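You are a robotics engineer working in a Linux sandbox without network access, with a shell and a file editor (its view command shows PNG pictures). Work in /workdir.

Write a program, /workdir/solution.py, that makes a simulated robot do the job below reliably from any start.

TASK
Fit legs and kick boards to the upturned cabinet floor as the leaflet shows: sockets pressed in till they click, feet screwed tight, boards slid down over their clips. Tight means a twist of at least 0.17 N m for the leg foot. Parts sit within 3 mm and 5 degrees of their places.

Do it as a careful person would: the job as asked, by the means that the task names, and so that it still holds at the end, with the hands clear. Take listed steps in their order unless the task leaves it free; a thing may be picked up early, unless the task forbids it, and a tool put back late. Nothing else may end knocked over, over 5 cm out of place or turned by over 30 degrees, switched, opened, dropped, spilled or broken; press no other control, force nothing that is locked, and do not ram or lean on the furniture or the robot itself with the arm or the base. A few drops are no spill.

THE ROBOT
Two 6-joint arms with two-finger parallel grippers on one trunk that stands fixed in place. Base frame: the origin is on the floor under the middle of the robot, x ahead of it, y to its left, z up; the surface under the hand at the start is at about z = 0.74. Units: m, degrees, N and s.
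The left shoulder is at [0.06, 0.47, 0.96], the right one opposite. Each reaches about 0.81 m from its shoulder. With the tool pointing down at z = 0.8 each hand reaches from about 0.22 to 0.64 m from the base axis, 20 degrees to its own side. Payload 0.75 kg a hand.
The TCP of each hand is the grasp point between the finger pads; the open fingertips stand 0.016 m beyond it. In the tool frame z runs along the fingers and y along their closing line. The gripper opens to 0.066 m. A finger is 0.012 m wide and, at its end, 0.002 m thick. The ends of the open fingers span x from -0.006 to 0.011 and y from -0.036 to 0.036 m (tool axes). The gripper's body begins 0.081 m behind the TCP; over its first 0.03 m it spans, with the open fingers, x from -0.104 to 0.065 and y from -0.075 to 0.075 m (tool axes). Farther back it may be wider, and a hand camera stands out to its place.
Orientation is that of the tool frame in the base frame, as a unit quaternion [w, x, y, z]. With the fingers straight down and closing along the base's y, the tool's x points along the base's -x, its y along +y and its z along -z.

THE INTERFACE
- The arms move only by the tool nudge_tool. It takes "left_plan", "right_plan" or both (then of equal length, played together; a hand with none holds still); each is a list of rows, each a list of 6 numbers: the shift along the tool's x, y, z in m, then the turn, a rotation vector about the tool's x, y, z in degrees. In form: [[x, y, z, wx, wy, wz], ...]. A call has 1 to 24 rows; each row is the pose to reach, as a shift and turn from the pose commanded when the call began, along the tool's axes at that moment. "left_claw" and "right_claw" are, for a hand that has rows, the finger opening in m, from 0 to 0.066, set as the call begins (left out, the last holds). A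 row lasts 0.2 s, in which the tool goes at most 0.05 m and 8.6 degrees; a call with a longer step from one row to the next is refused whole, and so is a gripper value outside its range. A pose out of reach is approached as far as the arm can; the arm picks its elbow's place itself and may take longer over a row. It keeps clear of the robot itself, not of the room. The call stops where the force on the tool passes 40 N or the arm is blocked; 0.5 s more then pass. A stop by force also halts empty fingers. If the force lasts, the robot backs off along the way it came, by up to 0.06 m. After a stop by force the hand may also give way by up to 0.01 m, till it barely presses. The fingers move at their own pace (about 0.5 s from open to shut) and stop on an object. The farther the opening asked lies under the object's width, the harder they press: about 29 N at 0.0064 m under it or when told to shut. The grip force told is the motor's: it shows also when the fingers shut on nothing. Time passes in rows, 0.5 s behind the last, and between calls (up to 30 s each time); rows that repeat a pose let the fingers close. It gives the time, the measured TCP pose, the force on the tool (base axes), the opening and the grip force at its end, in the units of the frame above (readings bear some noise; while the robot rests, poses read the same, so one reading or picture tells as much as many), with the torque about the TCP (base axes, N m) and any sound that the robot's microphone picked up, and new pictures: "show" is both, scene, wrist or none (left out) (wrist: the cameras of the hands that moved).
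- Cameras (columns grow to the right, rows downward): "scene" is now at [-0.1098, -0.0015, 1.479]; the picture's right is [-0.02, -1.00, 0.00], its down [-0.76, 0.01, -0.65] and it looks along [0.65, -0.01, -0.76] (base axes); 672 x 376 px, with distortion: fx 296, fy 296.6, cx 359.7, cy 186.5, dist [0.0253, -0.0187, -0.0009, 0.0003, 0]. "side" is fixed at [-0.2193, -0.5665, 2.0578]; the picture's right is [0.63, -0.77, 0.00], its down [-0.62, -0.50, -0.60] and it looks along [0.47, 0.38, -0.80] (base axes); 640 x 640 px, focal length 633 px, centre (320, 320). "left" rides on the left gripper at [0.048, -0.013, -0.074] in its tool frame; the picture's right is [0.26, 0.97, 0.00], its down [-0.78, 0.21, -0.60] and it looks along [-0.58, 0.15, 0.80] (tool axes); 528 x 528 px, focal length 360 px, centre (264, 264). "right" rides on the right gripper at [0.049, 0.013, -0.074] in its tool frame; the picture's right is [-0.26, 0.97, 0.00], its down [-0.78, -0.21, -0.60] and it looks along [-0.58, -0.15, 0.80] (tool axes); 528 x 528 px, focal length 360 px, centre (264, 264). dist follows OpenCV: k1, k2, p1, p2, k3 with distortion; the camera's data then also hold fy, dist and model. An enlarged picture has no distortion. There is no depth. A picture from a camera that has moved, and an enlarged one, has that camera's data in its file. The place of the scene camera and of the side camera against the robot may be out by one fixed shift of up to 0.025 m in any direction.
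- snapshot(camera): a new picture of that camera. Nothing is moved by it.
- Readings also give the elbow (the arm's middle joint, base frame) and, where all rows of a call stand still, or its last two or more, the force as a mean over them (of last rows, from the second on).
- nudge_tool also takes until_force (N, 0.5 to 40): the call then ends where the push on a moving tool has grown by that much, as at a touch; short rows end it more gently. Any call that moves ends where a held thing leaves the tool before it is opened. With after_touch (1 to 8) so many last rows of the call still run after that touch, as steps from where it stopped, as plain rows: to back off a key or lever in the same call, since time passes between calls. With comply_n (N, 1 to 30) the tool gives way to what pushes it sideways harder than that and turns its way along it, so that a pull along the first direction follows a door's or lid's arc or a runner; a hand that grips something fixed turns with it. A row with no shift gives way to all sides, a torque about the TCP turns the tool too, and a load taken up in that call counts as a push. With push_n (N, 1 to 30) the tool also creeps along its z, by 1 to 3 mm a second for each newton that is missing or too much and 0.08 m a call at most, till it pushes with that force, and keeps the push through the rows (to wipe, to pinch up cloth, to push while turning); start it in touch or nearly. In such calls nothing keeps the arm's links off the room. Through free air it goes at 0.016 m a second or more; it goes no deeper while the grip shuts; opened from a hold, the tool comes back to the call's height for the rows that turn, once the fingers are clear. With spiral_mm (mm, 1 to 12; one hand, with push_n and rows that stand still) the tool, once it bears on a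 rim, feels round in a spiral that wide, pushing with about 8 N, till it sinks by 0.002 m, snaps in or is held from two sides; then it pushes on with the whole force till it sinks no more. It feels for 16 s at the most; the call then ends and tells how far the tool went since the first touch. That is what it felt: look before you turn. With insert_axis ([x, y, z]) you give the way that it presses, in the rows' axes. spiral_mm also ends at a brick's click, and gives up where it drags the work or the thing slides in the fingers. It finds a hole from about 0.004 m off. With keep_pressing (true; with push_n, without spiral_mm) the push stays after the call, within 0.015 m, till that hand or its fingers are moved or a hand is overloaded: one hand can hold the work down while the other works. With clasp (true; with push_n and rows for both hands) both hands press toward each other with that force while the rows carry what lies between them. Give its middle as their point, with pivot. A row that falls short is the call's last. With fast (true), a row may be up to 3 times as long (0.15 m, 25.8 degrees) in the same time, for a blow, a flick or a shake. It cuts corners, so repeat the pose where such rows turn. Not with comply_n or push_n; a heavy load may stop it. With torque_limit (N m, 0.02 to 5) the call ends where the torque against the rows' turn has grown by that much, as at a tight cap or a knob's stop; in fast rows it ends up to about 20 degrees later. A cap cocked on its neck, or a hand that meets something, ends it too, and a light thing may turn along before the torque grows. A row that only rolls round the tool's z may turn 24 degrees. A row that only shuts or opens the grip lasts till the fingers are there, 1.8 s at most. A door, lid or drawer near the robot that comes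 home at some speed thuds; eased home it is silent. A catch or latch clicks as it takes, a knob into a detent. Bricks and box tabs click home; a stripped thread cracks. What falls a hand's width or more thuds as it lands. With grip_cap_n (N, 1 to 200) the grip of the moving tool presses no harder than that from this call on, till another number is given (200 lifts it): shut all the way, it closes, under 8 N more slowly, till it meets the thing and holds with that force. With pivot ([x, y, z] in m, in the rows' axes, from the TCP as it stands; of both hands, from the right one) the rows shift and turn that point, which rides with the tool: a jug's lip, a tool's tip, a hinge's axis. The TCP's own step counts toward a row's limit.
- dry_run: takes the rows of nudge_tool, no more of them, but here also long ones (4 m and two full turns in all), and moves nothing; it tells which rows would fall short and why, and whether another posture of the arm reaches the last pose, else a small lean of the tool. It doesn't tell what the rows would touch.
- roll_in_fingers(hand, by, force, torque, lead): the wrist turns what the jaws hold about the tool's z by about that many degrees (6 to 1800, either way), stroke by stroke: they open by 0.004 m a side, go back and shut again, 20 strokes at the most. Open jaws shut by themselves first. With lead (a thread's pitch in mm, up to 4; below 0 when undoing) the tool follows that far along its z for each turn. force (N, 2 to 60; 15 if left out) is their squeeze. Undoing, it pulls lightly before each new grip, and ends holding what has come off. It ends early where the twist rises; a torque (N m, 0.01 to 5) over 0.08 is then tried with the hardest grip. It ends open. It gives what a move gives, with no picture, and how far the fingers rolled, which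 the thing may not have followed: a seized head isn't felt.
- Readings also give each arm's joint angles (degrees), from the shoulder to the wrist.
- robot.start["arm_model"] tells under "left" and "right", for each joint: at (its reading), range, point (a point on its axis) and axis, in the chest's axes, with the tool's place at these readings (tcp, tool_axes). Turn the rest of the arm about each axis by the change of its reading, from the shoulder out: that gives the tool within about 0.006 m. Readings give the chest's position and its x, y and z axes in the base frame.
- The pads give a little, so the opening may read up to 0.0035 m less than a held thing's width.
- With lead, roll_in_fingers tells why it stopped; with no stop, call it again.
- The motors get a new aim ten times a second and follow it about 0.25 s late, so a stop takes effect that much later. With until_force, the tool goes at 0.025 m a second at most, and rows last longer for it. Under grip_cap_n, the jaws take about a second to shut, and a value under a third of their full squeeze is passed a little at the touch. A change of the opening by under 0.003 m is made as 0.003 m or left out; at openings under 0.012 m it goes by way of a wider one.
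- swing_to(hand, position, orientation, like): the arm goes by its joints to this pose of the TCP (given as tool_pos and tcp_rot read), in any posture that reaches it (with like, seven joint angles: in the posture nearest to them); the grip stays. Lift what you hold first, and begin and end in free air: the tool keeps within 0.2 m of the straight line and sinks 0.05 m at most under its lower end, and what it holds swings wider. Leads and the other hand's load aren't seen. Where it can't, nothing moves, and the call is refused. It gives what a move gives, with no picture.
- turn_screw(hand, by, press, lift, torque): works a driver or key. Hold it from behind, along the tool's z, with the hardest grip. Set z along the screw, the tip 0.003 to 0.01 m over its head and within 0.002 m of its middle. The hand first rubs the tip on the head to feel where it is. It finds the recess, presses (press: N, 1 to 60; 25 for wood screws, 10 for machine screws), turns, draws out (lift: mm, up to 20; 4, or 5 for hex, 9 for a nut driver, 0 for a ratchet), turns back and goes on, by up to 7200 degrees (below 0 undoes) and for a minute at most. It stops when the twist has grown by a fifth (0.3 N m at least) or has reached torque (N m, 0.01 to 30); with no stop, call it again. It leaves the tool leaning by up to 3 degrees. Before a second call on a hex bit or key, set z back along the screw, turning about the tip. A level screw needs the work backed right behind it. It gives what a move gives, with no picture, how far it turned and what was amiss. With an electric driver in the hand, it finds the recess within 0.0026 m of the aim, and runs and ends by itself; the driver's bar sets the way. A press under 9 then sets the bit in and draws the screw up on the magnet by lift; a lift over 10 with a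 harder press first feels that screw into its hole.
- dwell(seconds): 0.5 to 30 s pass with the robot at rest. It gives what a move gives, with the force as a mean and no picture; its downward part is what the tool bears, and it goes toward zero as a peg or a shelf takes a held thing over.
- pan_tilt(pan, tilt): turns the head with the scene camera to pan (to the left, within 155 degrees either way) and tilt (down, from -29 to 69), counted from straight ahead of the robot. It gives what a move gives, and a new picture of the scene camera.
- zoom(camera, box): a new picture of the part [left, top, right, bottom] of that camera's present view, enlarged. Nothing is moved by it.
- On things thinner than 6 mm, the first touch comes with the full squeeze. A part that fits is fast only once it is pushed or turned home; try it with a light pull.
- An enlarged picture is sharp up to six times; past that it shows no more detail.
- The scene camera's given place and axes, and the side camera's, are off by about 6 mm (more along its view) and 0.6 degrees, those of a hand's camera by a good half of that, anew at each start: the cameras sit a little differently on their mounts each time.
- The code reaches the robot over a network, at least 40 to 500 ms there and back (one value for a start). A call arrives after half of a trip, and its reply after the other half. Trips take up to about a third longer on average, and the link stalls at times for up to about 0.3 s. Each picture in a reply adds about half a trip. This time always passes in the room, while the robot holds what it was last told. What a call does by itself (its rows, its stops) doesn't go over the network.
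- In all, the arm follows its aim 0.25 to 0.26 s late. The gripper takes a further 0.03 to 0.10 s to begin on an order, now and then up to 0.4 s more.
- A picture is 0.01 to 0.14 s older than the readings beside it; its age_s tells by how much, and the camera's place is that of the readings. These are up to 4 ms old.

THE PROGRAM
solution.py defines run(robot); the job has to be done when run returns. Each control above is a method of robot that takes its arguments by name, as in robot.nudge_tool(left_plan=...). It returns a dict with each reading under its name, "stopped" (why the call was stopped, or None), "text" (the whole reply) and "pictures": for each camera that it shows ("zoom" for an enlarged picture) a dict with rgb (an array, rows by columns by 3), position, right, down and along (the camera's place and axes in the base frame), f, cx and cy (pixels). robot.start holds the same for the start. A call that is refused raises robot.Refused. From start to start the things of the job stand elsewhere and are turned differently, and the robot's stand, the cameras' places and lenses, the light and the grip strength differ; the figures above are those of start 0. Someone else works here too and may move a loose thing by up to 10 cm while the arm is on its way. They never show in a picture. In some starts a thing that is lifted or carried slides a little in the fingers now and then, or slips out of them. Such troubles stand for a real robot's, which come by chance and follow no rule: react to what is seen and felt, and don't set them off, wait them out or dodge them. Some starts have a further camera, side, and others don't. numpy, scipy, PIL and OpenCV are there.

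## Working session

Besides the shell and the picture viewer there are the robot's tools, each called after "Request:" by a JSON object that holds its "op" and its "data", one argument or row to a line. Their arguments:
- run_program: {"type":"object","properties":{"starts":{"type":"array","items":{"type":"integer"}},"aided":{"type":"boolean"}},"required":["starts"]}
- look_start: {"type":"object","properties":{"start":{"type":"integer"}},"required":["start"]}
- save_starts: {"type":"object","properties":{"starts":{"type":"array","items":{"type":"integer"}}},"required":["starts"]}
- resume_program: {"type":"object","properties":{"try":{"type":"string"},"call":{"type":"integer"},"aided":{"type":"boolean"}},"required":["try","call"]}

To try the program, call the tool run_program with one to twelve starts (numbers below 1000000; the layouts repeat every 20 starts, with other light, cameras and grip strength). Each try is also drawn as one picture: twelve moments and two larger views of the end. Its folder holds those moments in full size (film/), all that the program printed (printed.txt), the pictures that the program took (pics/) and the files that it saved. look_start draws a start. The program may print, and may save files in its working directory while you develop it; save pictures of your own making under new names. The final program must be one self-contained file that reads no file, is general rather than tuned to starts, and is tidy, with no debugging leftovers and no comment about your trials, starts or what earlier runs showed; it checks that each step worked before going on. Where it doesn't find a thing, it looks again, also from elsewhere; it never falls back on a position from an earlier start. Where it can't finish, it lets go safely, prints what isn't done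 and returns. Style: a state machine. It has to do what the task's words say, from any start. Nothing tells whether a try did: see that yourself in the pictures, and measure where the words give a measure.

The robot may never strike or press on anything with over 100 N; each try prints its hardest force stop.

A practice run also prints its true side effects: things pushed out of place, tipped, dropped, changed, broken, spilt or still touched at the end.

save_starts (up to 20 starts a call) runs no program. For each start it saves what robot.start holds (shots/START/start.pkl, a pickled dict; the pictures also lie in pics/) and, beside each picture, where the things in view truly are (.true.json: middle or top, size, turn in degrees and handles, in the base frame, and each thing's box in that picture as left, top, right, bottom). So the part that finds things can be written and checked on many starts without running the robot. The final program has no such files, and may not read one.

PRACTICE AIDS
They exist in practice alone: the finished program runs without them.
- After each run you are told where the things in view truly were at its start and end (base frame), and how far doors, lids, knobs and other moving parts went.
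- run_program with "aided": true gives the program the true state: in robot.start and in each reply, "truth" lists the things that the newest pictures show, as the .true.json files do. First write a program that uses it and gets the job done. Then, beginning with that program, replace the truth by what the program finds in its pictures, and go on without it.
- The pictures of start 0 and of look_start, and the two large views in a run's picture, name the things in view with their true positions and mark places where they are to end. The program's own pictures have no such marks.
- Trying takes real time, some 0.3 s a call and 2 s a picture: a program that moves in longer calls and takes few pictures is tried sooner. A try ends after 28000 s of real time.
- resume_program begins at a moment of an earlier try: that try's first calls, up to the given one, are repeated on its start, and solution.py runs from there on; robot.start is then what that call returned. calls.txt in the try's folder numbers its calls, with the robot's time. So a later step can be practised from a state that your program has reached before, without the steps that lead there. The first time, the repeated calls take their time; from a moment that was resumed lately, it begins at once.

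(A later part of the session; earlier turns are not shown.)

```bash
cd /workdir && cat src/p7_plan.py
```

```text
# ---------------------------------------------------------------- planning

PAD = np.array([2.5, 0.0, 8.0]) * MM
HOVER = 0.05
NEVER = 1e3
HOPELESS = 100.0
SKEWS = (-12, 12, -22, 22, -32, 32)
REGRIP = 4.0
SWEEP_STEP = 5
X, Y = np.eye(3)[:2]

# Where a kind can be pinched: point and width in millimetres, closing line, and extra cost.
# Only the pinches that cost less than 1 are good enough for fitting.
PINCHES = {
    SOCKETS: [((0, 0, 30.5), 40.6, Y, 0), ((11, 0, 32), 40.6, Y, 1.2), ((-11, 0, 32), 40.6, Y, 1.2), ((0, 0, 13.5), 53.4, Y, 2)],
    POSTS: [((0, 0, 58), 29.4, Y, 0), ((0, 0, 70), 29.4, Y, 0.5), ((0, 0, 40), 29.4, Y, 1), ((0, 0, 18), 29.4, Y, 1.2),
            ((6, 0, 73), 29.4, Y, 1.5), ((-6, 0, 73), 29.4, Y, 1.5)],
    CLIPS: [((0, 0, 10.5), 37.4, Y, 0), ((8, 0, 10.5), 53.3, X, 0.7), ((11, 0, 9), 37.4, Y, 1.2), ((-11, 0, 9), 37.4, Y, 1.2)],
    FEET: [((0, 0, 32), 48.2, Y, 0), ((0, 0, 12), 20, Y, 2)],
    TRIMS: [((3.3, 9.6, 85), 27.8, X, 0), ((9.6, 3.3, 85), 27.8, Y, 0), ((3.3, 9.6, 60), 27.8, X, 1), ((9.6, 3.3, 60), 27.8, Y, 1)],
    **{kind: [((0, -8, 70), 16, Y, 0), ((0, -8, 78), 16, Y, 0.4), ((-25, -8, 72), 16, Y, 1.5), ((25, -8, 72), 16, Y, 1.5),
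              ((0, -8, 20), 16, Y, 2)] + [((rail, y, z), 26.8, X, 3) for y in (7.5, 9) for z in (45, 60)]
       for kind, rail in zip(BOARDS, (-70, 57.5))}}

# Where the shut fingertips push a part down, in millimetres.
CROWNS = {POSTS: (12, 12, 80), CLIPS: (27, 0, 11), TRIMS: (-1.5, -1.5, 90), **{kind: (0, -8, 90) for kind in BOARDS}}
FINGERTIP = np.array([2.5, 0.0, 16.0]) * MM


def skin(corners, spacing):
    """Points spread over a convex solid's surface."""
    shares = np.random.default_rng(0).dirichlet([0.4] * 3, 300)
    points = np.concatenate([corners, *(shares @ corners[face] for face in ConvexHull(corners).simplices)])
    return points[np.unique(points // spacing, axis=0, return_index=True)[1]]


@functools.cache
def hand_skin(sign):
    """Points on a shut hand, and the way each moves as it opens."""
    parts = [(skin(corners, spacing * MM), side) for side in (-1, 1) for corners, spacing in zip(finger(side, 0), (6, 15))]
    parts += [(skin(corners, 19 * MM), 0) for corners in hand_body(sign)]
    return np.concatenate([points for points, _ in parts]), np.concatenate([np.full(len(points), side) for points, side in parts])


def hand_points(sign, tools, openings):
    points, sides = hand_skin(sign)
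    points = points + np.multiply.outer(np.multiply.outer(np.broadcast_to(openings, len(tools)), sides / 2), Y)
    return apply(tools, points)


def tilt_of(tools):
    return np.arccos(np.clip(-tools[..., 2, 2], -1, 1)) / DEG


def backed(tools, distance):
    """Tool poses drawn back, half upward and half along the fingers."""
    out = np.array(tools)
    out[..., :3, 3] += distance * unit(UP - tools[..., :3, 2])
    return out


@functools.cache
def grips_of(kind):
    """The tool's poses in a part's frame, with the width and the cost of each grip."""
    both_ways = not any(np.allclose(twin, turn("z", 180)) for twin in kind.twins)
    rows = [(pose(np.array(point) * MM) @ turn("z", 90 * line[0] + flip) @ turn("y", angle) @ TOOL_DOWN @ pose(-PAD), width * MM, cost)
            for point, width, line, cost in PINCHES[kind] for flip in (0, 180)[:1 + both_ways]
            for angle in np.r_[-70:71:5, 80:281:10]]
    tools, widths, costs = map(np.array, zip(*rows))
    gaps = kind.shape.distance(hand_points(1, tools, widths + 2 * MM)) - np.where(hand_skin(1)[1], 0, 5 * MM)
    free = gaps.min(1) > 0
    return tools[free], widths[free], costs[free]


def opening_for(width):
    return np.minimum(width + 14 * MM, OPEN)


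def strain(arm, tools):
    """How awkward these tool poses are for an arm."""
    joints = arm.solve(tools) / DEG
    near_limits = np.stack([(joints[..., 1] - 58) / 7, (40 - joints[..., 2]) / 13, (24 - joints[..., 4]) / 10,
                            (joints[..., 4] - 108) / 10, (abs(joints[..., 3]) - 100) / 50, (abs(joints[..., 5]) - 145) / 20])
    cost = (np.maximum(near_limits, 0) ** 2).sum(0) + (tilt_of(tools) / 45) ** 2 + (joints[..., 5] / 250) ** 2
    return np.nan_to_num(cost, nan=NEVER)


def clearance(world, points, ignore=(), mates=(), most=20 * MM):
    """For each set of points (sets, points, 3), its least distance from the bench and the things on it."""
    gaps = np.minimum(points[..., 2].min(1) - BENCH_Z + 5 * MM, most)
    things = [(thing, thing.corners) for thing in world.things if thing not in ignore]
    for tall in (False, True):
        group = [(thing, corners) for thing, corners in things if (thing.kind is CARDS) == tall]
        owners, which = np.nonzero(points[..., 2] < max([corners[:, 2].max() for _, corners in group], default=0) + most)
        low = points[owners, which]
        for thing, corners in group:
            near = np.flatnonzero(abs(low[:, 1] - thing.middle[1]) < np.ptp(corners[:, 1]) / 2 + 2 * most)
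            near = near[((low[near] > corners.min(0) - most) & (low[near] < corners.max(0) + most)).all(1)]
            np.minimum.at(gaps, owners[near], thing.distance(low[near]) + 6 * MM * (thing in mates))
    return gaps


def arm_clearance(world, arm, tools, openings, ignore=(), mates=(), most=20 * MM):
    """The same for a hand and its forearm."""
    gaps = []
    for k in range(0, len(tools), 1000):
        some = tools[k:k + 1000]
        links = chain(arm.shoulder, np.nan_to_num(arm.solve(some)))[1]
        forearm = links[:, 3:4] + (links[:, 2:3] - links[:, 3:4]) * np.linspace(0, 0.7, 12)[:, None] - 0.04 * UP
        hand = hand_points(arm.sign, some, np.broadcast_to(openings, len(tools))[k:k + 1000])
        hand[:, hand_skin(arm.sign)[1] == 0, 2] -= 5 * MM
        gaps.append(clearance(world, np.concatenate([hand, forearm], 1), ignore, mates, most))
    return np.concatenate(gaps or [[]])


def reach_costs(world, arm, stations, openings, ignore=(), mates=()):
    """The cost of working at the first of these tool poses and passing through the others."""
    costs = strain(arm, stations[0])
    openings = np.broadcast_to(openings, costs.shape)
    for tools in stations[1:]:
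        fine = costs < NEVER
        costs[fine] = np.maximum(costs[fine], strain(arm, tools[fine]))
    gaps = np.full(len(costs), 20 * MM)
    for tools in stations:
        fine = (costs < NEVER) & (gaps > 2 * MM)
        gaps[fine] = np.minimum(gaps[fine], arm_clearance(world, arm, tools[fine], openings[fine], ignore, mates))
    return np.where(gaps > 2 * MM, costs + (np.maximum(11 * MM - gaps, 0) / (4.5 * MM)) ** 2, NEVER)


def around(point, tilts, angles, tip):
    """Tool poses that bring a point of the tool to a point, leaning and turned by these angles."""
    return np.array([pose(point) @ turn("z", angle) @ turn("y", tilt) @ TOOL_DOWN @ pose(-tip) for tilt in tilts for angle in angles])


def wheel_of(frame):
    return apply(frame, 32 * MM * UP[None])[0]


def free_turn(world, arm, tools, foot):
    """For each pose in a sequence, through how many of the next ones the open hand can go on."""
    fine = reach_costs(world, arm, [tools, raised(tools, -foot.seat.short)], OPEN, [foot]) - (tilt_of(tools) / 45) ** 2 < 2.2
    fine[1:] &= abs(np.diff(np.nan_to_num(arm.solve(tools)), axis=0)).max(1) < 25 * DEG
    stops = np.r_[np.flatnonzero(~fine), len(tools)]
    return stops[np.searchsorted(stops, np.arange(len(tools)))] - np.arange(len(tools))


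def best_sweep(world, arms, foot):
    """The arm with the longest clockwise sweep about a foot's wheel, and the sweep's poses about the origin."""
    wheel, options = pose(wheel_of(world.home(foot.seat)) + foot.seat.short * UP), []
    for arm, tilt in itertools.product(arms, range(-60, 61, 5)):
        tools = around((0, 0, 0), [tilt], np.arange(360, -360, -SWEEP_STEP), PAD - 3 * MM * UP)
        runs = free_turn(world, arm, wheel @ tools, foot)
        options.append((runs.max() * (1 - abs(tilt) / 150), arm, tools[runs.argmax():][:runs.max()]))
    _, arm, sweep = max(options, key=lambda option: option[0])
    if len(sweep) < 4:
        raise Trouble("no hand can turn the foot")
    return arm, sweep


def best_push(world, arms, thing):
    """The arm and the tool's pose that best set the shut fingertips on top of a part."""
    crown = apply(thing.frame, np.array([CROWNS[thing.kind]]) * MM)[0]
    tools = around(crown, range(-60, 61, 10), range(0, 360, 15), FINGERTIP)
    stations = [tools, raised(tools, world.home(thing.seat)[2, 3] - thing.frame[2, 3]), raised(tools, 0.03)]
    mates = [other for other in world.things if other.seat]
    costs = np.array([reach_costs(world, arm, stations, 0, [thing], mates) for arm in arms])
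    if costs.min() >= NEVER:
        raise Trouble(f"no hand can push the {thing.kind.name} down")
    which, where = np.unravel_index(costs.argmin(), costs.shape)
    return arms[which], tools[where]


@dataclass
class Pick:
    """A way to take a thing up: the tool's pose in the thing's frame before the fingers shut, and after."""
    cost: float
    thing: Thing
    arm: Arm
    approach: np.ndarray
    grip: np.ndarray
    index: int
    width: float
    opening: float


class Routes:
    """The cheapest ways to bring parts of one kind to a seat, if need be by setting them down in between."""

    def __init__(self, world, arms, seat):
        self.world, self.arms, self.seat, self.kind = world, arms, seat, seat.kind
        self.grips, self.widths, self.extra = grips_of(self.kind)
        self.twins = np.array(self.kind.twins)
        self.spots = self.onward = None

    def values(self):
        """For each arm and grip, the cost of the rest of the way."""
        values, exact = np.full((len(self.arms), len(self.grips)), NEVER), self.extra < 1
        for row, arm in zip(values, self.arms):
            row[exact] = self.fitting_costs(arm, self.grips[exact], self.widths[exact], self.world.loose(self.kind)).min(0)
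        return values

    def fitting_costs(self, arm, grips, widths, ignore):
        """For each twin of the seat and each grip, the cost of fitting the part."""
        world, home = self.world, self.world.home(self.seat)
        tools = (home @ self.twins[:, None] @ grips).reshape(-1, 4, 4)
        low, high = raised(tools, self.seat.short), raised(tools, self.seat.depth + 0.015)
        mates = [thing for thing in world.touching(Thing(self.kind, home)) if thing.seat] + [world.panel]
        costs = reach_costs(world, arm, [low, high, raised(low, 0.015), raised(low, 0.035)],
                            np.tile(widths + 8 * MM, len(self.twins)), ignore, mates)
        costs = 1.5 * costs + world.mishaps(arm, low)
        return np.where(tilt_of(tools) < 68, costs, NEVER).reshape(len(self.twins), -1)

    def table_costs(self, arm, frames, grips, openings, ignore, mates=(), thorough=True):
        """For parts that rest in these poses, the cost of each twin of each grip."""
        tools = frames[:, None, None] @ self.twins[:, None] @ grips
        costs, steep = np.full(tools.shape[:3], NEVER), tilt_of(tools) < 76
        tools, openings = tools[steep], np.broadcast_to(openings, steep.shape)[steep]
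        stations = [tools] + [backed(tools, 0.3 * HOVER), backed(tools, HOVER), raised(tools, 0.03)] * thorough
        costs[steep] = reach_costs(self.world, arm, stations, openings, ignore, [self.world.panel, *mates])
        costs[steep] += self.world.mishaps(arm, tools)
        return costs

    def free_spots(self, rests, ignore, use_floor, count=36):
        """Poses in which a part can be set down with room around it."""
        world = self.world
        ticks = [np.arange(low + 0.03, high - 0.03, 0.012) for low, high in world.bench.T]
        places = np.stack(np.meshgrid(*ticks, [BENCH_Z]), -1).reshape(-1, 3)
        places = places[world.panel.covers(places, -0.028) & use_floor | ~world.panel.covers(places, 0.03)]
        places += UP * world.support(self.kind, places)[:, None]
        room = np.minimum.reduce([thing.distance(places + 0.01 * UP) for thing in world.things[1:] if thing not in ignore])
        merit = np.minimum(room, 0.08) - 0.2 * np.linalg.norm(places[:, :2] - (0.32, 0), axis=1)
        merit[(room < 0.032) | (places[:, 0] > 0.62)] = -np.inf
        spots = []
        while count and merit.max() > -np.inf:
            place, count = places[merit.argmax()], count - 1
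            merit[np.linalg.norm(places - place, axis=1) < 0.05] = -np.inf
            spots += [pose(place) @ turn("z", angle) @ rest for rest in rests
                      for angle in np.arange(0, self.kind.span(rest) - 8, 15)]
        spots = np.reshape(spots, (-1, 4, 4))
        points = apply(spots, self.kind.skin)
        sound = ((points[..., :2] > world.bench[0]) & (points[..., :2] < world.bench[1])).all((1, 2))
        sound &= world.panel.covers(points).all(1) | ~world.panel.covers(points, 8 * MM).any(1)
        points[..., 2] += 0.015
        return spots[sound & (clearance(world, points, (*ignore, world.panel)) > 0.014)]

    def add_detours(self, things, use_floor=True):
        """Work out, backward from the seat, what it costs to go on from each free spot."""
        rests = self.kind.rests[:1] if self.kind.upright(things[0].frame) else self.kind.rests
        ignore = things if len(things) == 1 else ()
        self.spots = self.free_spots(rests, ignore, use_floor)
        usual = np.flatnonzero((self.extra < 1) | (len(rests) > 1))
        costs = np.array([self.table_costs(arm, self.spots, self.grips[usual], opening_for(self.widths[usual]), ignore,
                                           thorough=False).min(1) for arm in self.arms]) + self.extra[usual]
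        for _ in range(3):
            self.onward = np.minimum(REGRIP + (0.5 * costs + self.values[:, None, usual]).min((0, 2)), NEVER / 5)
            self.values[:, usual] = np.minimum(self.values[:, usual], (0.5 * costs + self.onward[:, None]).min(1, initial=NEVER))

    def set_down(self, arm, grip, width, thing):
        """The cost of going on by way of a free spot, and the part's pose there."""
        if self.spots is None:
            self.add_detours([thing])
        costs = self.table_costs(arm, self.spots, grip[None], min(width + 10 * MM, OPEN), [thing])[..., 0]
        costs = 0.5 * costs + self.onward[:, None]
        if not costs.size or costs.min() > NEVER / 2:
            return NEVER, None
        spot, twin = np.unravel_index(costs.argmin(), costs.shape)
        return costs.min(), self.spots[spot] @ self.twins[twin]

    def picks(self, things, skews=(0,)):
        """The ways to take these things up; a skewed grip lets the part turn in the closing fingers."""
        for thing, skew, arm in itertools.product(things, skews, self.arms):
            frame = spun(thing.frame, thing.middle, turn("z", skew))
            widths = self.widths * (1 + 0.7 * abs(np.sin(skew * DEG)))
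            mates = [other for other in self.world.touching(thing) if other.seat]
            for openings, tight in ((opening_for(widths), 0), (np.minimum(widths + 8 * MM, OPEN), 1)):
                costs = self.table_costs(arm, frame[None], self.grips, openings, [thing], mates)[0]
                for k in np.flatnonzero((costs.min(0) < NEVER) & (openings - widths > 6 * MM)):
                    grip = self.twins[costs[:, k].argmin()] @ self.grips[k]
                    cost = costs[:, k].min() + self.extra[k] + tight + (skew / 13) ** 2
                    yield Pick(cost, thing, arm, inverse(thing.frame) @ frame @ grip, grip, k, self.widths[k], openings[k])

    def ease(self, thing):
        return min((pick.cost for pick in self.picks([thing])), default=NEVER)

    def best_pick(self, things):
        """The first move of the cheapest way for any of these things, with the whole way's cost."""
        picks = list(self.picks(things))
        ways = [(pick.cost + self.values[self.arms.index(pick.arm), pick.index], pick) for pick in picks]
        cost, best = min(ways, key=lambda way: way[0], default=(NEVER, None))
        for upright in (True, False):
            group = [thing for thing in things if self.kind.upright(thing.frame) == upright]
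            if group and cost > (REGRIP + 3 if upright or len(group) == len(things) else HOPELESS):
                self.add_detours(group)
                cost, best = self.best_detour([pick for pick in picks if pick.thing in group], cost, best)
                if cost > 2 * REGRIP + 3:
                    cost, best = self.best_detour(self.picks(group, SKEWS), cost, best)
        return cost, best

    def best_detour(self, picks, cost=NEVER, best=None):
        """The cheapest of these picks by way of a free spot, if it beats the best so far."""
        for pick in sorted(picks, key=lambda pick: pick.cost)[:60]:
            if pick.cost + self.onward.min(initial=NEVER) < cost:
                whole = pick.cost + self.set_down(pick.arm, pick.grip, pick.width, pick.thing)[0]
                if whole < cost:
                    cost, best = whole, pick
        return cost, best
```

```bash
cd /workdir && cat src/p8_skills.py
```

```text
# ---------------------------------------------------------------- skills

ROOM = 30 * MM
PITCH = 3 * MM
TIGHT_TWIST = 0.33
FINE_BLURS = 1.5, 1.0, 0.5, 0.3, 0.2


class Hand(Arm):
    """An arm at work among the things on the bench."""

    def __init__(self, robot, side):
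        super().__init__(robot, side)
        self.world = self.load = self.hold = self.width = None
        self.bias, self.parked = np.zeros(6), False

    # Moving about

    def room(self, path):
        """The clearance of the hand and its load in each of these postures."""
        tools = self.tool_at(path)
        gaps = arm_clearance(self.world, self, tools, self.opening, [self.load], most=ROOM)
        if self.load:
            points = apply(tools @ self.hold, self.load.kind.skin)
            gaps = np.minimum(gaps, clearance(self.world, points, [self.load], most=ROOM))
        return gaps

    def crowding(self, path):
        if np.isnan(path).any():
            return np.inf
        gaps = self.room(path)
        return np.mean((1 - gaps / ROOM) ** 4) + 10 * (gaps < 3 * MM).sum()

    def ascent(self, joints, height):
        """The freest way up from a posture."""
        tool = self.tool_at(joints)
        rises = np.linspace(0, 1, 7)[:, None] * (height - tool[2, 3])
        if rises[-1] < 5 * MM:
            return joints[None]
        inward = (self.shoulder - tool[:3, 3]) * [1, 1, 0]
        ways = [self.solve(np.array([pose(rise * (UP + lean * unit(inward))) @ tool for rise in rises]), SLACK)
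                for lean in (0, 0.3, 0.7, 1.2)]
        ways.append(joints - rises / np.linalg.norm(inward) * [0, 1, 0, 0, 0, 0])
        return ways[np.argmin([self.crowding(way) + 0.01 * k for k, way in enumerate(ways)])]

    def travel(self, goal, claw=None):
        """Go to a posture over the top of everything."""
        if np.isnan(goal).any():
            raise Trouble(f"the {self.side} arm cannot reach that far")
        options, self.parked = [], False
        for height in (0.88, 0.93, 0.99, 1.06):
            up, down = self.ascent(self.joints, height), self.ascent(goal, height)
            tucked = [np.r_[way[-1, 0], self.rest[1:3], 0, self.rest[4], way[-1, 5]] for way in (up, down)]
            for via in ([], tucked[1:], tucked):
                corners = np.array([up[-1], *via, down[-1]])
                crowding = self.crowding(np.linspace(corners[:-1], corners[1:], 14).reshape(-1, 6)) * len(corners)
                options.append((crowding + 0.002 * len(options), [*up[1:], *np.repeat(corners, 2, 0), *down[-2::-1]]))
                if crowding < 0.002:
                    break
            if min(option[0] for option in options) < 0.02:
                break
        self.follow(min(options, key=lambda option: option[0])[1], claw)

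    def lift(self, height=0.04):
        """Go straight up as far as the arm reaches, and with a load till that is out of what it stands in."""
        if self.load:
            self.load.frame = self.tool @ self.hold
            tops = [thing.corners[:, 2].max() for thing in self.world.touching(self.load) if thing.kind is not CARDS]
            height = max(height, max(tops, default=0) + 0.012 - self.load.corners[:, 2].min())
        path = self.solve(np.array([raised(self.tool, rise) for rise in np.arange(6 * MM, height + 3 * MM, 6 * MM)]), SLACK)
        self.follow([self.joints, *itertools.takewhile(lambda joints: np.isfinite(joints[0]), path)])

    def park(self):
        if not self.parked:
            self.travel(self.rest)
            self.swing(self.rest)
            self.parked = True

    def grasp(self, claw):
        self.send([self.aim] * 4, claw)

    # Fine moves

    def stroke(self, tool, distances, way=-1, force=0.0, along=UP):
        """Aims that take the tool through these distances from a pose, going away (1) or toward it (-1)."""
        joints = self.solve(np.array([pose(distance * along) @ tool for distance in (*distances, distances[-1] + 5 * MM)]), SLACK)
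        if np.isnan(joints).any():
            raise Trouble(f"the {self.side} arm cannot reach that far")
        rates = joints[-1] - joints[-2]
        self.sense = way * np.sign(rates) * (abs(rates) > 0.075 * DEG)
        return [one + self.lead(one, self.sense) + self.bias + self.yield_to(one, -force * along, self.tip(tool)) for one in joints[:-1]]

    def glide(self, tools):
        """Aims that take the tool smoothly through these poses."""
        joints = self.solve(tools, SLACK)
        if np.isnan(joints).any():
            raise Trouble(f"the {self.side} arm cannot reach that far")
        senses = np.clip(np.gradient(joints, axis=0) / (0.6 * DEG), -1, 1)
        return [one + self.lead(one, sense) + self.bias for one, sense in zip(joints, senses)]

    def tip(self, tool):
        """The foot of the load, or else the point between the pads."""
        return (tool @ self.hold)[:3, 3] if self.load else apply(tool, PAD[None])[0]

    def offset(self, tool):
        """How far the tip lies and is turned from where it would be with the tool in this pose."""
        return np.r_[self.tip(self.tool) - self.tip(tool), pose_step(self.tool @ inverse(tool))[3:]]

    def sunk(self, tool):
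        return -self.offset(tool)[2]

    def learn(self, tool, gain):
        self.bias = np.clip(self.bias + gain * np.nan_to_num(self.solve(tool, SLACK) - self.joints), -2 * DEG, 2 * DEG)

    def line_up(self, tool, distance, within, tries, along=UP):
        """Dip toward a pose again and again, learning where to aim, till the tip stops on its line."""
        goal = pose(distance * along) @ tool
        for _ in range(tries):
            self.send(self.stroke(goal, [8 * MM] * 2, 1, along=along)
                      + self.stroke(goal, np.array([7, 5.5, 4, 2.5, 1, 0, 0, 0]) * MM, along=along))
            offset, first = self.offset(goal), not self.bias.any()
            lever = self.load.kind.shape.high[0] if self.load else 0.02
            aligned = np.linalg.norm([*np.cross(offset[:3], along), offset[:3] @ along / 3, offset[5] * lever]) < within
            self.learn(goal, 0.9 if first else 0.3 if aligned else 0.5)
            if aligned:
                break

    # Taking and leaving

    def sight(self, thing):
        """Measure a resting thing from close by, trying the poses in which it looks alike from afar."""
        kind, shape, world = thing.kind, thing.kind.shape, self.world
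        view, others = self.look(thing.corners, 20 * MM), screens(world.things, thing)
        guesses = [thing.frame]
        if kind in (CLIPS, TRIMS, POSTS):
            quarters = kind is not POSTS and kind.upright(thing.frame)
            guesses += turned(shape, thing.frame, (90, 180, 270) if quarters else (180,) * (not kind.upright(thing.frame)))
        if kind in (FEET, *BOARDS) and kind.upright(thing.frame) and not world.on_floor(thing):
            guesses.append(raised(thing.frame, 2 * BENCH_Z + POCKET - 2 * thing.corners[:, 2].min()))
        step = 1.5 * MM / np.linalg.norm((thing.corners - thing.middle)[:, :2], axis=1).max() / DEG
        found = [locate(shape, view, turned(shape, guess, np.arange(-4, 5) * step), disc(15 * MM, 1.2 * MM), LEVEL, others, 2)
                 for guess in guesses]
        frame, share = max(found, key=lambda one: one[1])
        if share < 0.36:
            world.things.remove(thing)
            world.phantoms.append(thing)
            raise Trouble(f"a {kind.name} is not where it was")
        thing.frame = frame

    def take(self, pick):
        """Close on a thing from the hover above it, and lift it."""
        goal = pick.thing.frame @ pick.approach
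        self.bias, back = np.zeros(6), unit(UP - goal[:3, 2])
        self.line_up(goal, 22 * MM, 2.5 * MM, 3, back)
        self.send(self.stroke(goal, np.array([17, 12, 8, 5, 3, 1.5, 0, 0, 0]) * MM, along=back))
        if np.linalg.norm(self.offset(goal)[:3] * [1, 1, 0.7]) > 2.2 * MM:
            self.learn(goal, 0.6)
            self.line_up(goal, 0, 2.2 * MM, 2, back)
        self.grasp(0)
        if abs(self.opening + 0.6 * MM - pick.width) > 3 * MM:
            self.grasp(pick.opening)
            raise Trouble(f"the fingers did not close on the {pick.thing.kind.name}")
        self.load, self.width = pick.thing, pick.width
        self.hold = step_pose(pose_step(inverse(self.tool) @ goal) * [1, 0, 1, 0, 1, 0]) @ inverse(pick.grip)
        self.lift()
        self.measure_load()

    def check_load(self):
        if self.load and self.opening < self.width - 6 * MM:
            lost, self.load = self.load, None
            self.world.things.remove(lost)
            raise Trouble(f"a {lost.kind.name} slipped out of the fingers")

    def measure_load(self):
        """Find how the load lies in the fingers, between which it may slide and swivel."""
        self.check_load()
        shape, tool = self.load.kind.shape, self.tool
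        frame, pad = tool @ self.hold, apply(tool, PAD[None])[0]
        view = self.look(apply(frame, shape.corners))
        shifts = disc(12 * MM, 1.2 * MM)[:, [0, 2, 1]] @ tool[:3, :3].T
        merit, found, share = -np.inf, frame, 0.0
        for angles in (range(-9, 10, 3), [*range(-36, -9, 3), *range(12, 37, 3)]):
            for angle in angles if share < 0.55 else ():
                guess = spun(frame, pad, step_pose(np.r_[0, 0, 0, tool[:3, 1] * angle * DEG]))
                fit = locate(shape, view, [guess], shifts, FREE, tries=2, blurs=FINE_BLURS)
                moved = pose_step(pose(-PAD) @ inverse(tool) @ fit[0] @ inverse(self.hold) @ pose(PAD))
                doubt = abs(moved) @ [3, 15, 3, 0.3, 0.15, 0.3 * (self.load.kind is not FEET)]
                if fit[1] - doubt > merit:
                    merit, (found, share) = fit[1] - doubt, fit
        if share < 0.33:
            raise Trouble(f"the {self.load.kind.name} was not made out in the fingers")
        self.hold, self.load.frame = inverse(tool) @ found, found

    def let_go(self):
        """Open the fingers and draw them up from the load."""
        self.load.frame, self.load = self.tool @ self.hold, None
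        self.grasp(self.width + 10 * MM)
        self.lift(0.035)

    def set_down(self, frame):
        """Stand the load on a free spot."""
        thing = self.load
        self.travel(self.solve(raised(frame @ inverse(self.hold), 0.03), SLACK))
        with contextlib.suppress(Trouble):
            self.measure_load()
        if not self.load:
            raise Trouble(f"a {thing.kind.name} slipped out of the fingers")
        tool = frame @ inverse(self.hold)
        self.bias = np.zeros(6)
        self.line_up(tool, 5 * MM, 2.5 * MM, 2)
        self.send(self.stroke(tool, np.array([3.5, 2, 0.5, -1, -2.5, -2.5]) * MM))
        self.let_go()
        thing.frame, thing.score = frame, 0.6

    # Fitting

    def guides(self, seat):
        """The things along which a part slides into a seat, the lowest first."""
        near = self.world.touching(Thing(seat.kind, self.world.home(seat)))
        return sorted((thing for thing in near if thing.kind in seat.guides and (thing.seat or thing.kind is PANELS)),
                      key=lambda thing: thing.frame[2, 3])

    def mouth(self, seat, guide):
        """The point at which a part enters a guide."""
        points, top = apply(self.world.home(seat), seat.kind.shape.points), guide.corners[:, 2].max()
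        near = points[guide.distance(points) < 3 * MM]
        return np.r_[(near.min(0) + near.max(0))[:2] / 2, top]

    def viewpoint(self, entry, guide, mouth):
        """A posture near the entry in which the hand's camera sees most of a guide's mouth past the load."""
        lengthwise = (entry @ self.hold)[:3, 0] * 0.05
        moves = np.array([np.r_[x, y, z] * MM + k * lengthwise for x in (0, -20, 20, -45, 45) for y in (0, -20, 20, -45, 45)
                          for z in (16, 30) for k in (range(-2, 3) if self.load.kind in BOARDS else (0,))])
        tools = np.array([pose(move) @ entry for move in moves])
        joints = self.solve(tools)
        room = self.room(np.nan_to_num(joints))
        merits = -4 * np.linalg.norm(moves, axis=1) - 5 * (room < 3 * MM) - np.maximum(0.6 - room / (20 * MM), 0)
        merits[np.isnan(joints[:, 0])] = -np.inf
        for k in np.flatnonzero(merits > merits.max() - 1):
            view = self.view_from(tools[k], self.opening)
            points = apply(guide.frame, guide.kind.shape.outline(apply(inverse(guide.frame), view.eye[None])[0])[1])
            points = points[np.linalg.norm(points - mouth, axis=1) < (0.025 if guide.kind is CLIPS else 0.045)]
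            others = [(self.load.kind.shape, tools[k] @ self.hold, MM)]
            others += screens(self.world.all(FEET, POSTS), guide) * (guide.kind is CLIPS)
            merits[k] += view.clear(points, others).sum() / max(1, len(points))
        return joints[merits.argmax()]

    def measure_guide(self, guide, mouth):
        """How a guide is moved from where it should stand."""
        view = self.look(mouth + CORNERS * 0.035 - 0.01 * UP)
        shape, others = guide.kind.shape, screens(self.world.things, guide)
        frame, share = locate(shape, view, [guide.frame], disc(5 * MM, 1.2 * MM), FREE if guide.kind is POSTS else UPRIGHT,
                              others, 2, blurs=FINE_BLURS[1:])
        if share < 0.25:
            raise Trouble(f"the {guide.kind.name} was not made out past the {self.load.kind.name}")
        return frame @ inverse(guide.frame)

    def survey_seat(self, seat, twin):
        """Measure the load and its guides; give the tool's pose at the entry that suits them best."""
        start = raised(self.world.home(seat) @ twin, seat.depth)
        rates, errors, rises = [], [], []
        for guide in self.guides(seat):
            mouth = self.mouth(seat, guide)
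            self.travel(self.viewpoint(start @ inverse(self.hold), guide, mouth))
            self.measure_load()
            moved = self.measure_guide(guide, mouth)
            change = apply(moved, mouth[None])[0] - mouth
            firm = guide.frame[:2, :2].T * [[0.3 if guide.kind in BOARDS else 1], [1]]
            rates += [*firm @ np.c_[np.eye(2), np.cross(UP, mouth - start[:3, 3])[:2]], [0, 0, 0.02]]
            errors += [*firm @ change[:2], 0.02 * heading(moved)]
            rises.append(change[2])
        if not rises:
            raise Trouble(f"there is nothing to hold the {seat.kind.name}")
        x, y, angle = np.linalg.lstsq(rates, errors)[0]
        return shift(x, y, np.mean(rises)) @ spun(start, start[:3, 3], turn("z", angle / DEG)) @ inverse(self.hold)

    def peck(self, entry):
        """Dip the load's end into its guide, and aim better where it lands beside it; whether it went in."""
        self.send(self.stroke(entry, [8 * MM] * 2, 1) + self.stroke(entry, np.arange(7, -5, -1.5) * MM)
                  + self.stroke(entry, [-5.5 * MM] * 3, force=1.0))
        self.check_load()
        offset = self.offset(entry)
        if 1.5 * MM < self.sunk(entry) <= 4.5 * MM:
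            self.send(self.stroke(self.tool, np.array([-1.5, -3, -4, -4, -4]) * MM, force=3.0))
        if self.sunk(entry) > 4.5 * MM:
            return True
        self.learn(pose(-offset[:3] * [1, 1, 0]) @ spun(self.tool, self.tip(self.tool), turn("z", -offset[5] / DEG)), 0.5)
        return False

    def slide(self, entry, depth):
        """Take the load down along its guide."""
        while self.sunk(entry) < depth - 2.5 * MM:
            before = self.sunk(entry)
            for force in (0, 4, 9):
                heights = -np.linspace(self.sunk(entry), min(before + 20 * MM, depth), 7)
                self.send(self.stroke(entry, np.r_[heights, heights[-1]], force=force))
                if self.sunk(entry) > min(before + 8 * MM, depth - 2.5 * MM):
                    break
            else:
                return

    def clicked(self):
        return "snap" in self.heard or "click" in self.heard

    def press(self, entry, depth, forces):
        """Press the load home, harder and harder till it clicks; give how deep it went."""
        for force in forces:
            self.send(self.stroke(pose((depth - self.sunk(entry)) * -UP) @ self.tool, [0] * 3, force=force))
            if self.clicked():
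                break
        reached = self.sunk(entry)
        self.send(self.stroke(self.tool, [0] * 2))
        return reached

    def probe(self, entry, reach):
        """Peck at an entry, and then round about it; give the pose at which the load went in, or None."""
        spokes = [shift()] * 3 + [shift(reach * np.cos(angle), reach * np.sin(angle)) for angle in np.arange(5) * 0.8 * np.pi]
        return next((spoke @ entry for spoke in spokes if self.peck(spoke @ entry)), None)

    def enter(self, seat, twin):
        """Bring the load into each of its guides in turn; give the tool's pose at the entry."""
        tops = sorted({round(guide.corners[:, 2].max(), 3) for guide in self.guides(seat)}, reverse=True)
        self.bias = np.zeros(6)
        for reach in np.array([0.7, 1.3, 1.9]) * MM:
            entry = found = self.survey_seat(seat, twin)
            self.line_up(entry, 3 * MM, 1.5 * MM, 2)
            for drop in np.diff(tops, prepend=tops[0]):
                found = None if found is None else self.probe(raised(found, drop), reach)
            if found is not None:
                return raised(found, tops[0] - tops[-1])
            self.send(self.stroke(entry, np.linspace(-self.sunk(entry), 10 * MM, 6), 1))
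        raise Trouble(f"the {seat.kind.name} would not go in")

    def fit(self, seat, twin):
        """Set the load into a seat."""
        self.heard = ""
        entry, depth = self.enter(seat, twin), seat.depth - seat.short
        if seat.kind is SOCKETS:
            self.press(entry, depth, (12, 18, 24, 30, 36, 43))
            if not self.clicked():
                raise Trouble("the socket did not click")
        else:
            self.slide(entry, depth)
            if self.press(entry, depth, (3,)) < depth - 3 * MM:
                raise Trouble(f"the {seat.kind.name} stuck on its way down")
        self.check_load()
        thing = self.load
        thing.seat = seat
        self.let_go()
        thing.frame, thing.fast = raised(self.world.home(seat), seat.short), seat.kind is SOCKETS

    # Making fast

    def gauge(self, thing):
        """Measure how far above its seat a thing stands; NaN if it does not show there."""
        shape, home = thing.kind.shape, self.world.home(thing.seat)
        view, others = self.look(thing.corners, 12 * MM), screens(self.world.things, thing)
        heights = np.arange(-2 * MM, thing.seat.short + 8 * MM, 1.2 * MM)
        shifts = (disc(2.5 * MM, 1.2 * MM)[:, None] + np.outer(heights, UP)).reshape(-1, 3)
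        frame, share = locate(shape, view, [home], shifts, UPRIGHT, others, 4, slack=(3 * MM, 3 * DEG))
        offset = frame[:3, 3] - home[:3, 3]
        if share < 0.3 or np.linalg.norm(offset[:2]) > 4 * MM:
            return np.nan
        thing.frame = raised(home, max(offset[2], 0))
        return offset[2]

    def tamp(self, thing, tool):
        """Push a thing down with the shut fingertips, and feel and see that it is home."""
        depth = thing.frame[2, 3] - self.world.home(thing.seat)[2, 3]
        self.travel(self.solve(raised(tool, 0.03)), 0)
        self.bias, self.heard = np.zeros(6), ""
        self.line_up(tool, 6 * MM, 2 * MM, 2)
        self.slide(tool, depth)
        felt = abs(self.press(tool, depth, (5, 10)) - depth) < 3.5 * MM
        self.lift()
        self.grasp(OPEN)
        rise = self.gauge(thing)
        if not (felt if np.isnan(rise) else rise < 2 * MM):
            raise Trouble(f"the {thing.kind.name} is not home")

    def turn_wheel(self, tools, squeeze):
        """Pinch a wheel so lightly that it can slip, turn it, and come back open; give the twist at the end."""
        stride = 2 if tilt_of(tools[0]) < 11 and len(tools) > 12 else 1
        aims = self.glide(tools)[::stride]
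        self.send(aims[:1] * 6 + aims + aims[-1:] * 2, 0, grip_cap_n=squeeze, fast=stride > 1)
        twist = self.moment[2]
        aims = self.glide(tools[::-1])
        start = self.glide(tools[[0, 0]])
        self.send([self.aim] * 3 + aims[::2 * stride] + start, OPEN, grip_cap_n=200, fast=True)
        self.learn(tools[0], 0.3)
        return twist

    def screw(self, foot, sweep):
        """Wind a foot down with a light pinch, and tighten it with a firm one."""
        home, swept = pose(wheel_of(self.world.home(foot.seat))), SWEEP_STEP * np.arange(len(sweep))
        self.travel(self.solve(raised(pose(wheel_of(foot.frame)) @ sweep[0], 0.03), SLACK), OPEN)
        self.bias, lowest, idle, squeeze = np.zeros(6), self.gauge(foot), 0, 12
        if np.isnan(lowest):
            raise Trouble("the foot was not made out on its post")
        self.send(self.stroke(raised(home @ sweep[0], lowest), np.array([20, 12, 6, 3, 0, 0]) * MM))
        rise = lowest
        while idle < 500 + 2 * swept[-1]:
            tools = raised(home @ sweep, np.maximum(rise - swept / 360 * PITCH, 0))
            if rise < 1.2 * MM or idle > 250:
                twist = max(self.turn_wheel(tools[:7], squeeze) for _ in range(2))
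                if twist > TIGHT_TWIST and rise < 2.5 * MM:
                    return self.lift()
                squeeze = min(squeeze + 2 * (twist > TIGHT_TWIST / 2), 20)
            self.turn_wheel(tools, 7 if idle > 250 else 4)
            rise = self.gauge(foot)
            if np.isnan(rise):
                raise Trouble("the foot was not made out on its post")
            lowest, idle = (rise, 0) if rise < lowest - 0.7 * MM else (lowest, idle + swept[-1])
        raise Trouble("the foot would not screw down")
```

```bash
cd /workdir && cat src/p9_job.py
```

```text
# ---------------------------------------------------------------- the job

MOST_SETBACKS = 30
MOST_FETCHES = 120


class Job:
    """The state machine: each state is a method that gives the next one."""

    def __init__(self, robot):
        self.robot = robot
        self.hands = [Hand(robot, "left"), Hand(robot, "right")]
        self.head = self.world = self.pick = self.routes = None
        self.setbacks = self.fetches = self.searches = 0
        self.urgency = {}

    def run(self, state):
        while state and self.setbacks < MOST_SETBACKS + 5:
            try:
                state = state()
            except (Trouble, self.robot.Refused, ValueError, LookupError) as trouble:
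                print(f"Setback: {trouble}.")
                self.setbacks += 1
                state = self.recover
        self.report()

    def report(self):
        done = [thing.seat for thing in self.world.things if thing.fast] if self.world else []
        left = collections.Counter(seat.kind.name for seat in SEATS if seat not in done)
        print("Not done: " + ", ".join(f"{count} x {name}" for name, count in left.items()) if left else "All parts are fitted.")

    def clear_for(self, worker=None):
        """Park every hand but the one that is to work."""
        for hand in self.hands:
            if hand is not worker:
                hand.park()

    def urgent(self, thing):
        """Whether a loose part lies on the cabinet floor, or will be shut in by what is fitted before it."""
        world = self.world
        key = thing, thing.frame.tobytes(), world.open_seats()[0].kind
        if key not in self.urgency and world.panel.covers(thing.middle[None], 0.13)[0]:
            later, seat = world.foreseen(thing.kind)
            now, then = (Routes(one, self.hands, seat).ease(thing) for one in (world, later))
            self.urgency[key] = now < HOPELESS and (world.on_floor(thing) or then > max(now + 6, 12))
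        return self.urgency.get(key, False)

    # States

    def calibrate(self):
        for hand in self.hands:
            hand.swing(hand.rest)
        self.head = Head(self.robot)
        self.world = World(calibrate(self.head, self.hands))
        for hand in self.hands:
            hand.world, hand.parked = self.world, True
        return self.survey

    def survey(self):
        """Find what is missing with the head's camera."""
        self.clear_for()
        finder = Finder(self.head.overview(self.world.bench, 2, 3), self.world)
        finder.review()
        finder.complete()
        self.world.adopt()
        return self.search if any(map(self.world.missing, PARTS)) and self.searches < 6 else self.choose

    def search(self):
        """Look for what is still missing with the hands' cameras, from new places each time."""
        world = self.world
        self.searches += 1
        for (x, y), hand in itertools.product(((0, 0.08), (0.17, 0.1), (0.1, 0.33), (-0.1, 0.33), (0, 0.52)), self.hands):
            for joints in lookouts(hand, world.floor @ shift(x, y * hand.sign), 3)[self.searches % 3:][:1]:
                if any(map(world.missing, PARTS)):
                    self.clear_for(hand)
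                    hand.travel(joints, OPEN)
                    Finder(hand.look(), world).add(PARTS, 0.5, lying=True)
        world.adopt()
        return self.choose

    def choose(self):
        """Settle what to do next, and with which hand."""
        world, seats = self.world, self.world.open_seats()
        if any(thing.seat and not thing.fast for thing in world.things):
            return self.fasten
        if not seats or self.fetches >= MOST_FETCHES:
            return self.finish
        urgent = [thing for thing in world.loose(*PARTS) if self.urgent(thing)]
        for thing in (thing for thing in urgent if thing.kind is not seats[0].kind):
            later, seat = world.foreseen(thing.kind)
            self.routes = Routes(later, self.hands, seat)
            self.routes.add_detours([thing], use_floor=False)
            cost, self.pick = self.routes.best_detour(Routes(world, self.hands, seat).picks([thing], (0, *SKEWS)))
            if cost < HOPELESS:
                return self.fetch
        things = world.loose(seats[0].kind)
        for group, seat in itertools.product(([thing for thing in things if thing in urgent], things), seats):
            if group:
                self.routes = Routes(world, self.hands, seat)
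                cost, self.pick = self.routes.best_pick(group)
                if cost < HOPELESS:
                    return self.fetch
        self.setbacks += 4
        world.things = [thing for thing in world.things if thing not in things]
        raise Trouble(f"no {seats[0].kind.name} was found that a hand can fit")

    def fetch(self):
        pick, hand = self.pick, self.pick.arm
        self.fetches += 1
        self.clear_for(hand)
        hand.travel(hand.solve(backed(pick.thing.frame @ pick.approach, HOVER)), pick.opening)
        before = pick.thing.frame
        hand.sight(pick.thing)
        if (np.array(gap(before, pick.thing.frame)) > (6 * MM, 6 * DEG)).any():
            return self.choose
        hand.take(pick)
        return self.deliver

    def deliver(self):
        """Fit the load, unless it is not its turn or another grip would do much better."""
        hand, routes, thing = self.pick.arm, self.routes, self.pick.thing
        if routes.world is not self.world or routes.extra[self.pick.index] >= 1:
            return self.put_down
        grip = inverse(hand.hold)
        costs = routes.fitting_costs(hand, grip[None], np.array([hand.width]), [thing])[:, 0]
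        if costs.min() > REGRIP + 1 and costs.min() > min(routes.set_down(hand, grip, hand.width, thing)[0], HOPELESS):
            return self.put_down
        hand.fit(routes.seat, routes.twins[costs.argmin()])
        if thing.kind not in (SOCKETS, FEET):
            rise = hand.gauge(thing)
            thing.fast = not thing.seat.short if np.isnan(rise) else rise < 2 * MM
        return self.check

    def put_down(self):
        hand = self.pick.arm
        spot = self.routes.set_down(hand, inverse(hand.hold), hand.width, hand.load)[1]
        if spot is None:
            raise Trouble(f"there is no free spot for the {hand.load.kind.name}")
        hand.set_down(spot)
        return self.check

    def fasten(self):
        """Screw or push home the part that stands in its seat; one that is never found home is looked for anew."""
        world = self.world
        thing = next(thing for thing in world.things if thing.seat and not thing.fast)
        thing.tries += 1
        if thing.tries > 3:
            world.things.remove(thing)
            return self.survey
        hand, how = (best_sweep if thing.kind is FEET else best_push)(world, self.hands, thing)
        self.clear_for(hand)
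        (hand.screw if thing.kind is FEET else hand.tamp)(thing, how)
        thing.frame, thing.fast = world.home(thing.seat), True
        return self.check

    def check(self):
        """See where the cabinet floor lies now, and whether the loose things are still in their places."""
        world = self.world
        self.clear_for()
        finder = Finder(self.head.overview(world.bench, 1, 2), world)
        finder.find_floor()
        Finder(self.head.look(np.r_[world.panel.corners, raised(world.floor, 0.1)[:3, 3] + CORNERS * 0.1], 10 * MM), world).find_floor()
        changed = finder.review() or any(map(world.missing, PARTS))
        return self.finish if self.setbacks >= MOST_SETBACKS else self.survey if changed else self.choose

    def recover(self):
        """Get the working hand free, and remember the pose in which things went wrong."""
        if not self.world:
            return self.calibrate if self.setbacks < 4 else None
        for hand in (hand for hand in self.hands if not hand.parked):
            self.world.failures.append((hand, hand.tool))
            hand.check_load()
            if not hand.load:
                hand.send([hand.aim] * 4, hand.opening + 8 * MM, grip_cap_n=200)
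            hand.lift()
        if any(hand.load for hand in self.hands):
            return self.put_down
        return self.finish if self.setbacks >= MOST_SETBACKS else self.check

    def finish(self):
        self.clear_for()


def run(robot):
    job = Job(robot)
    job.run(job.calibrate)
```

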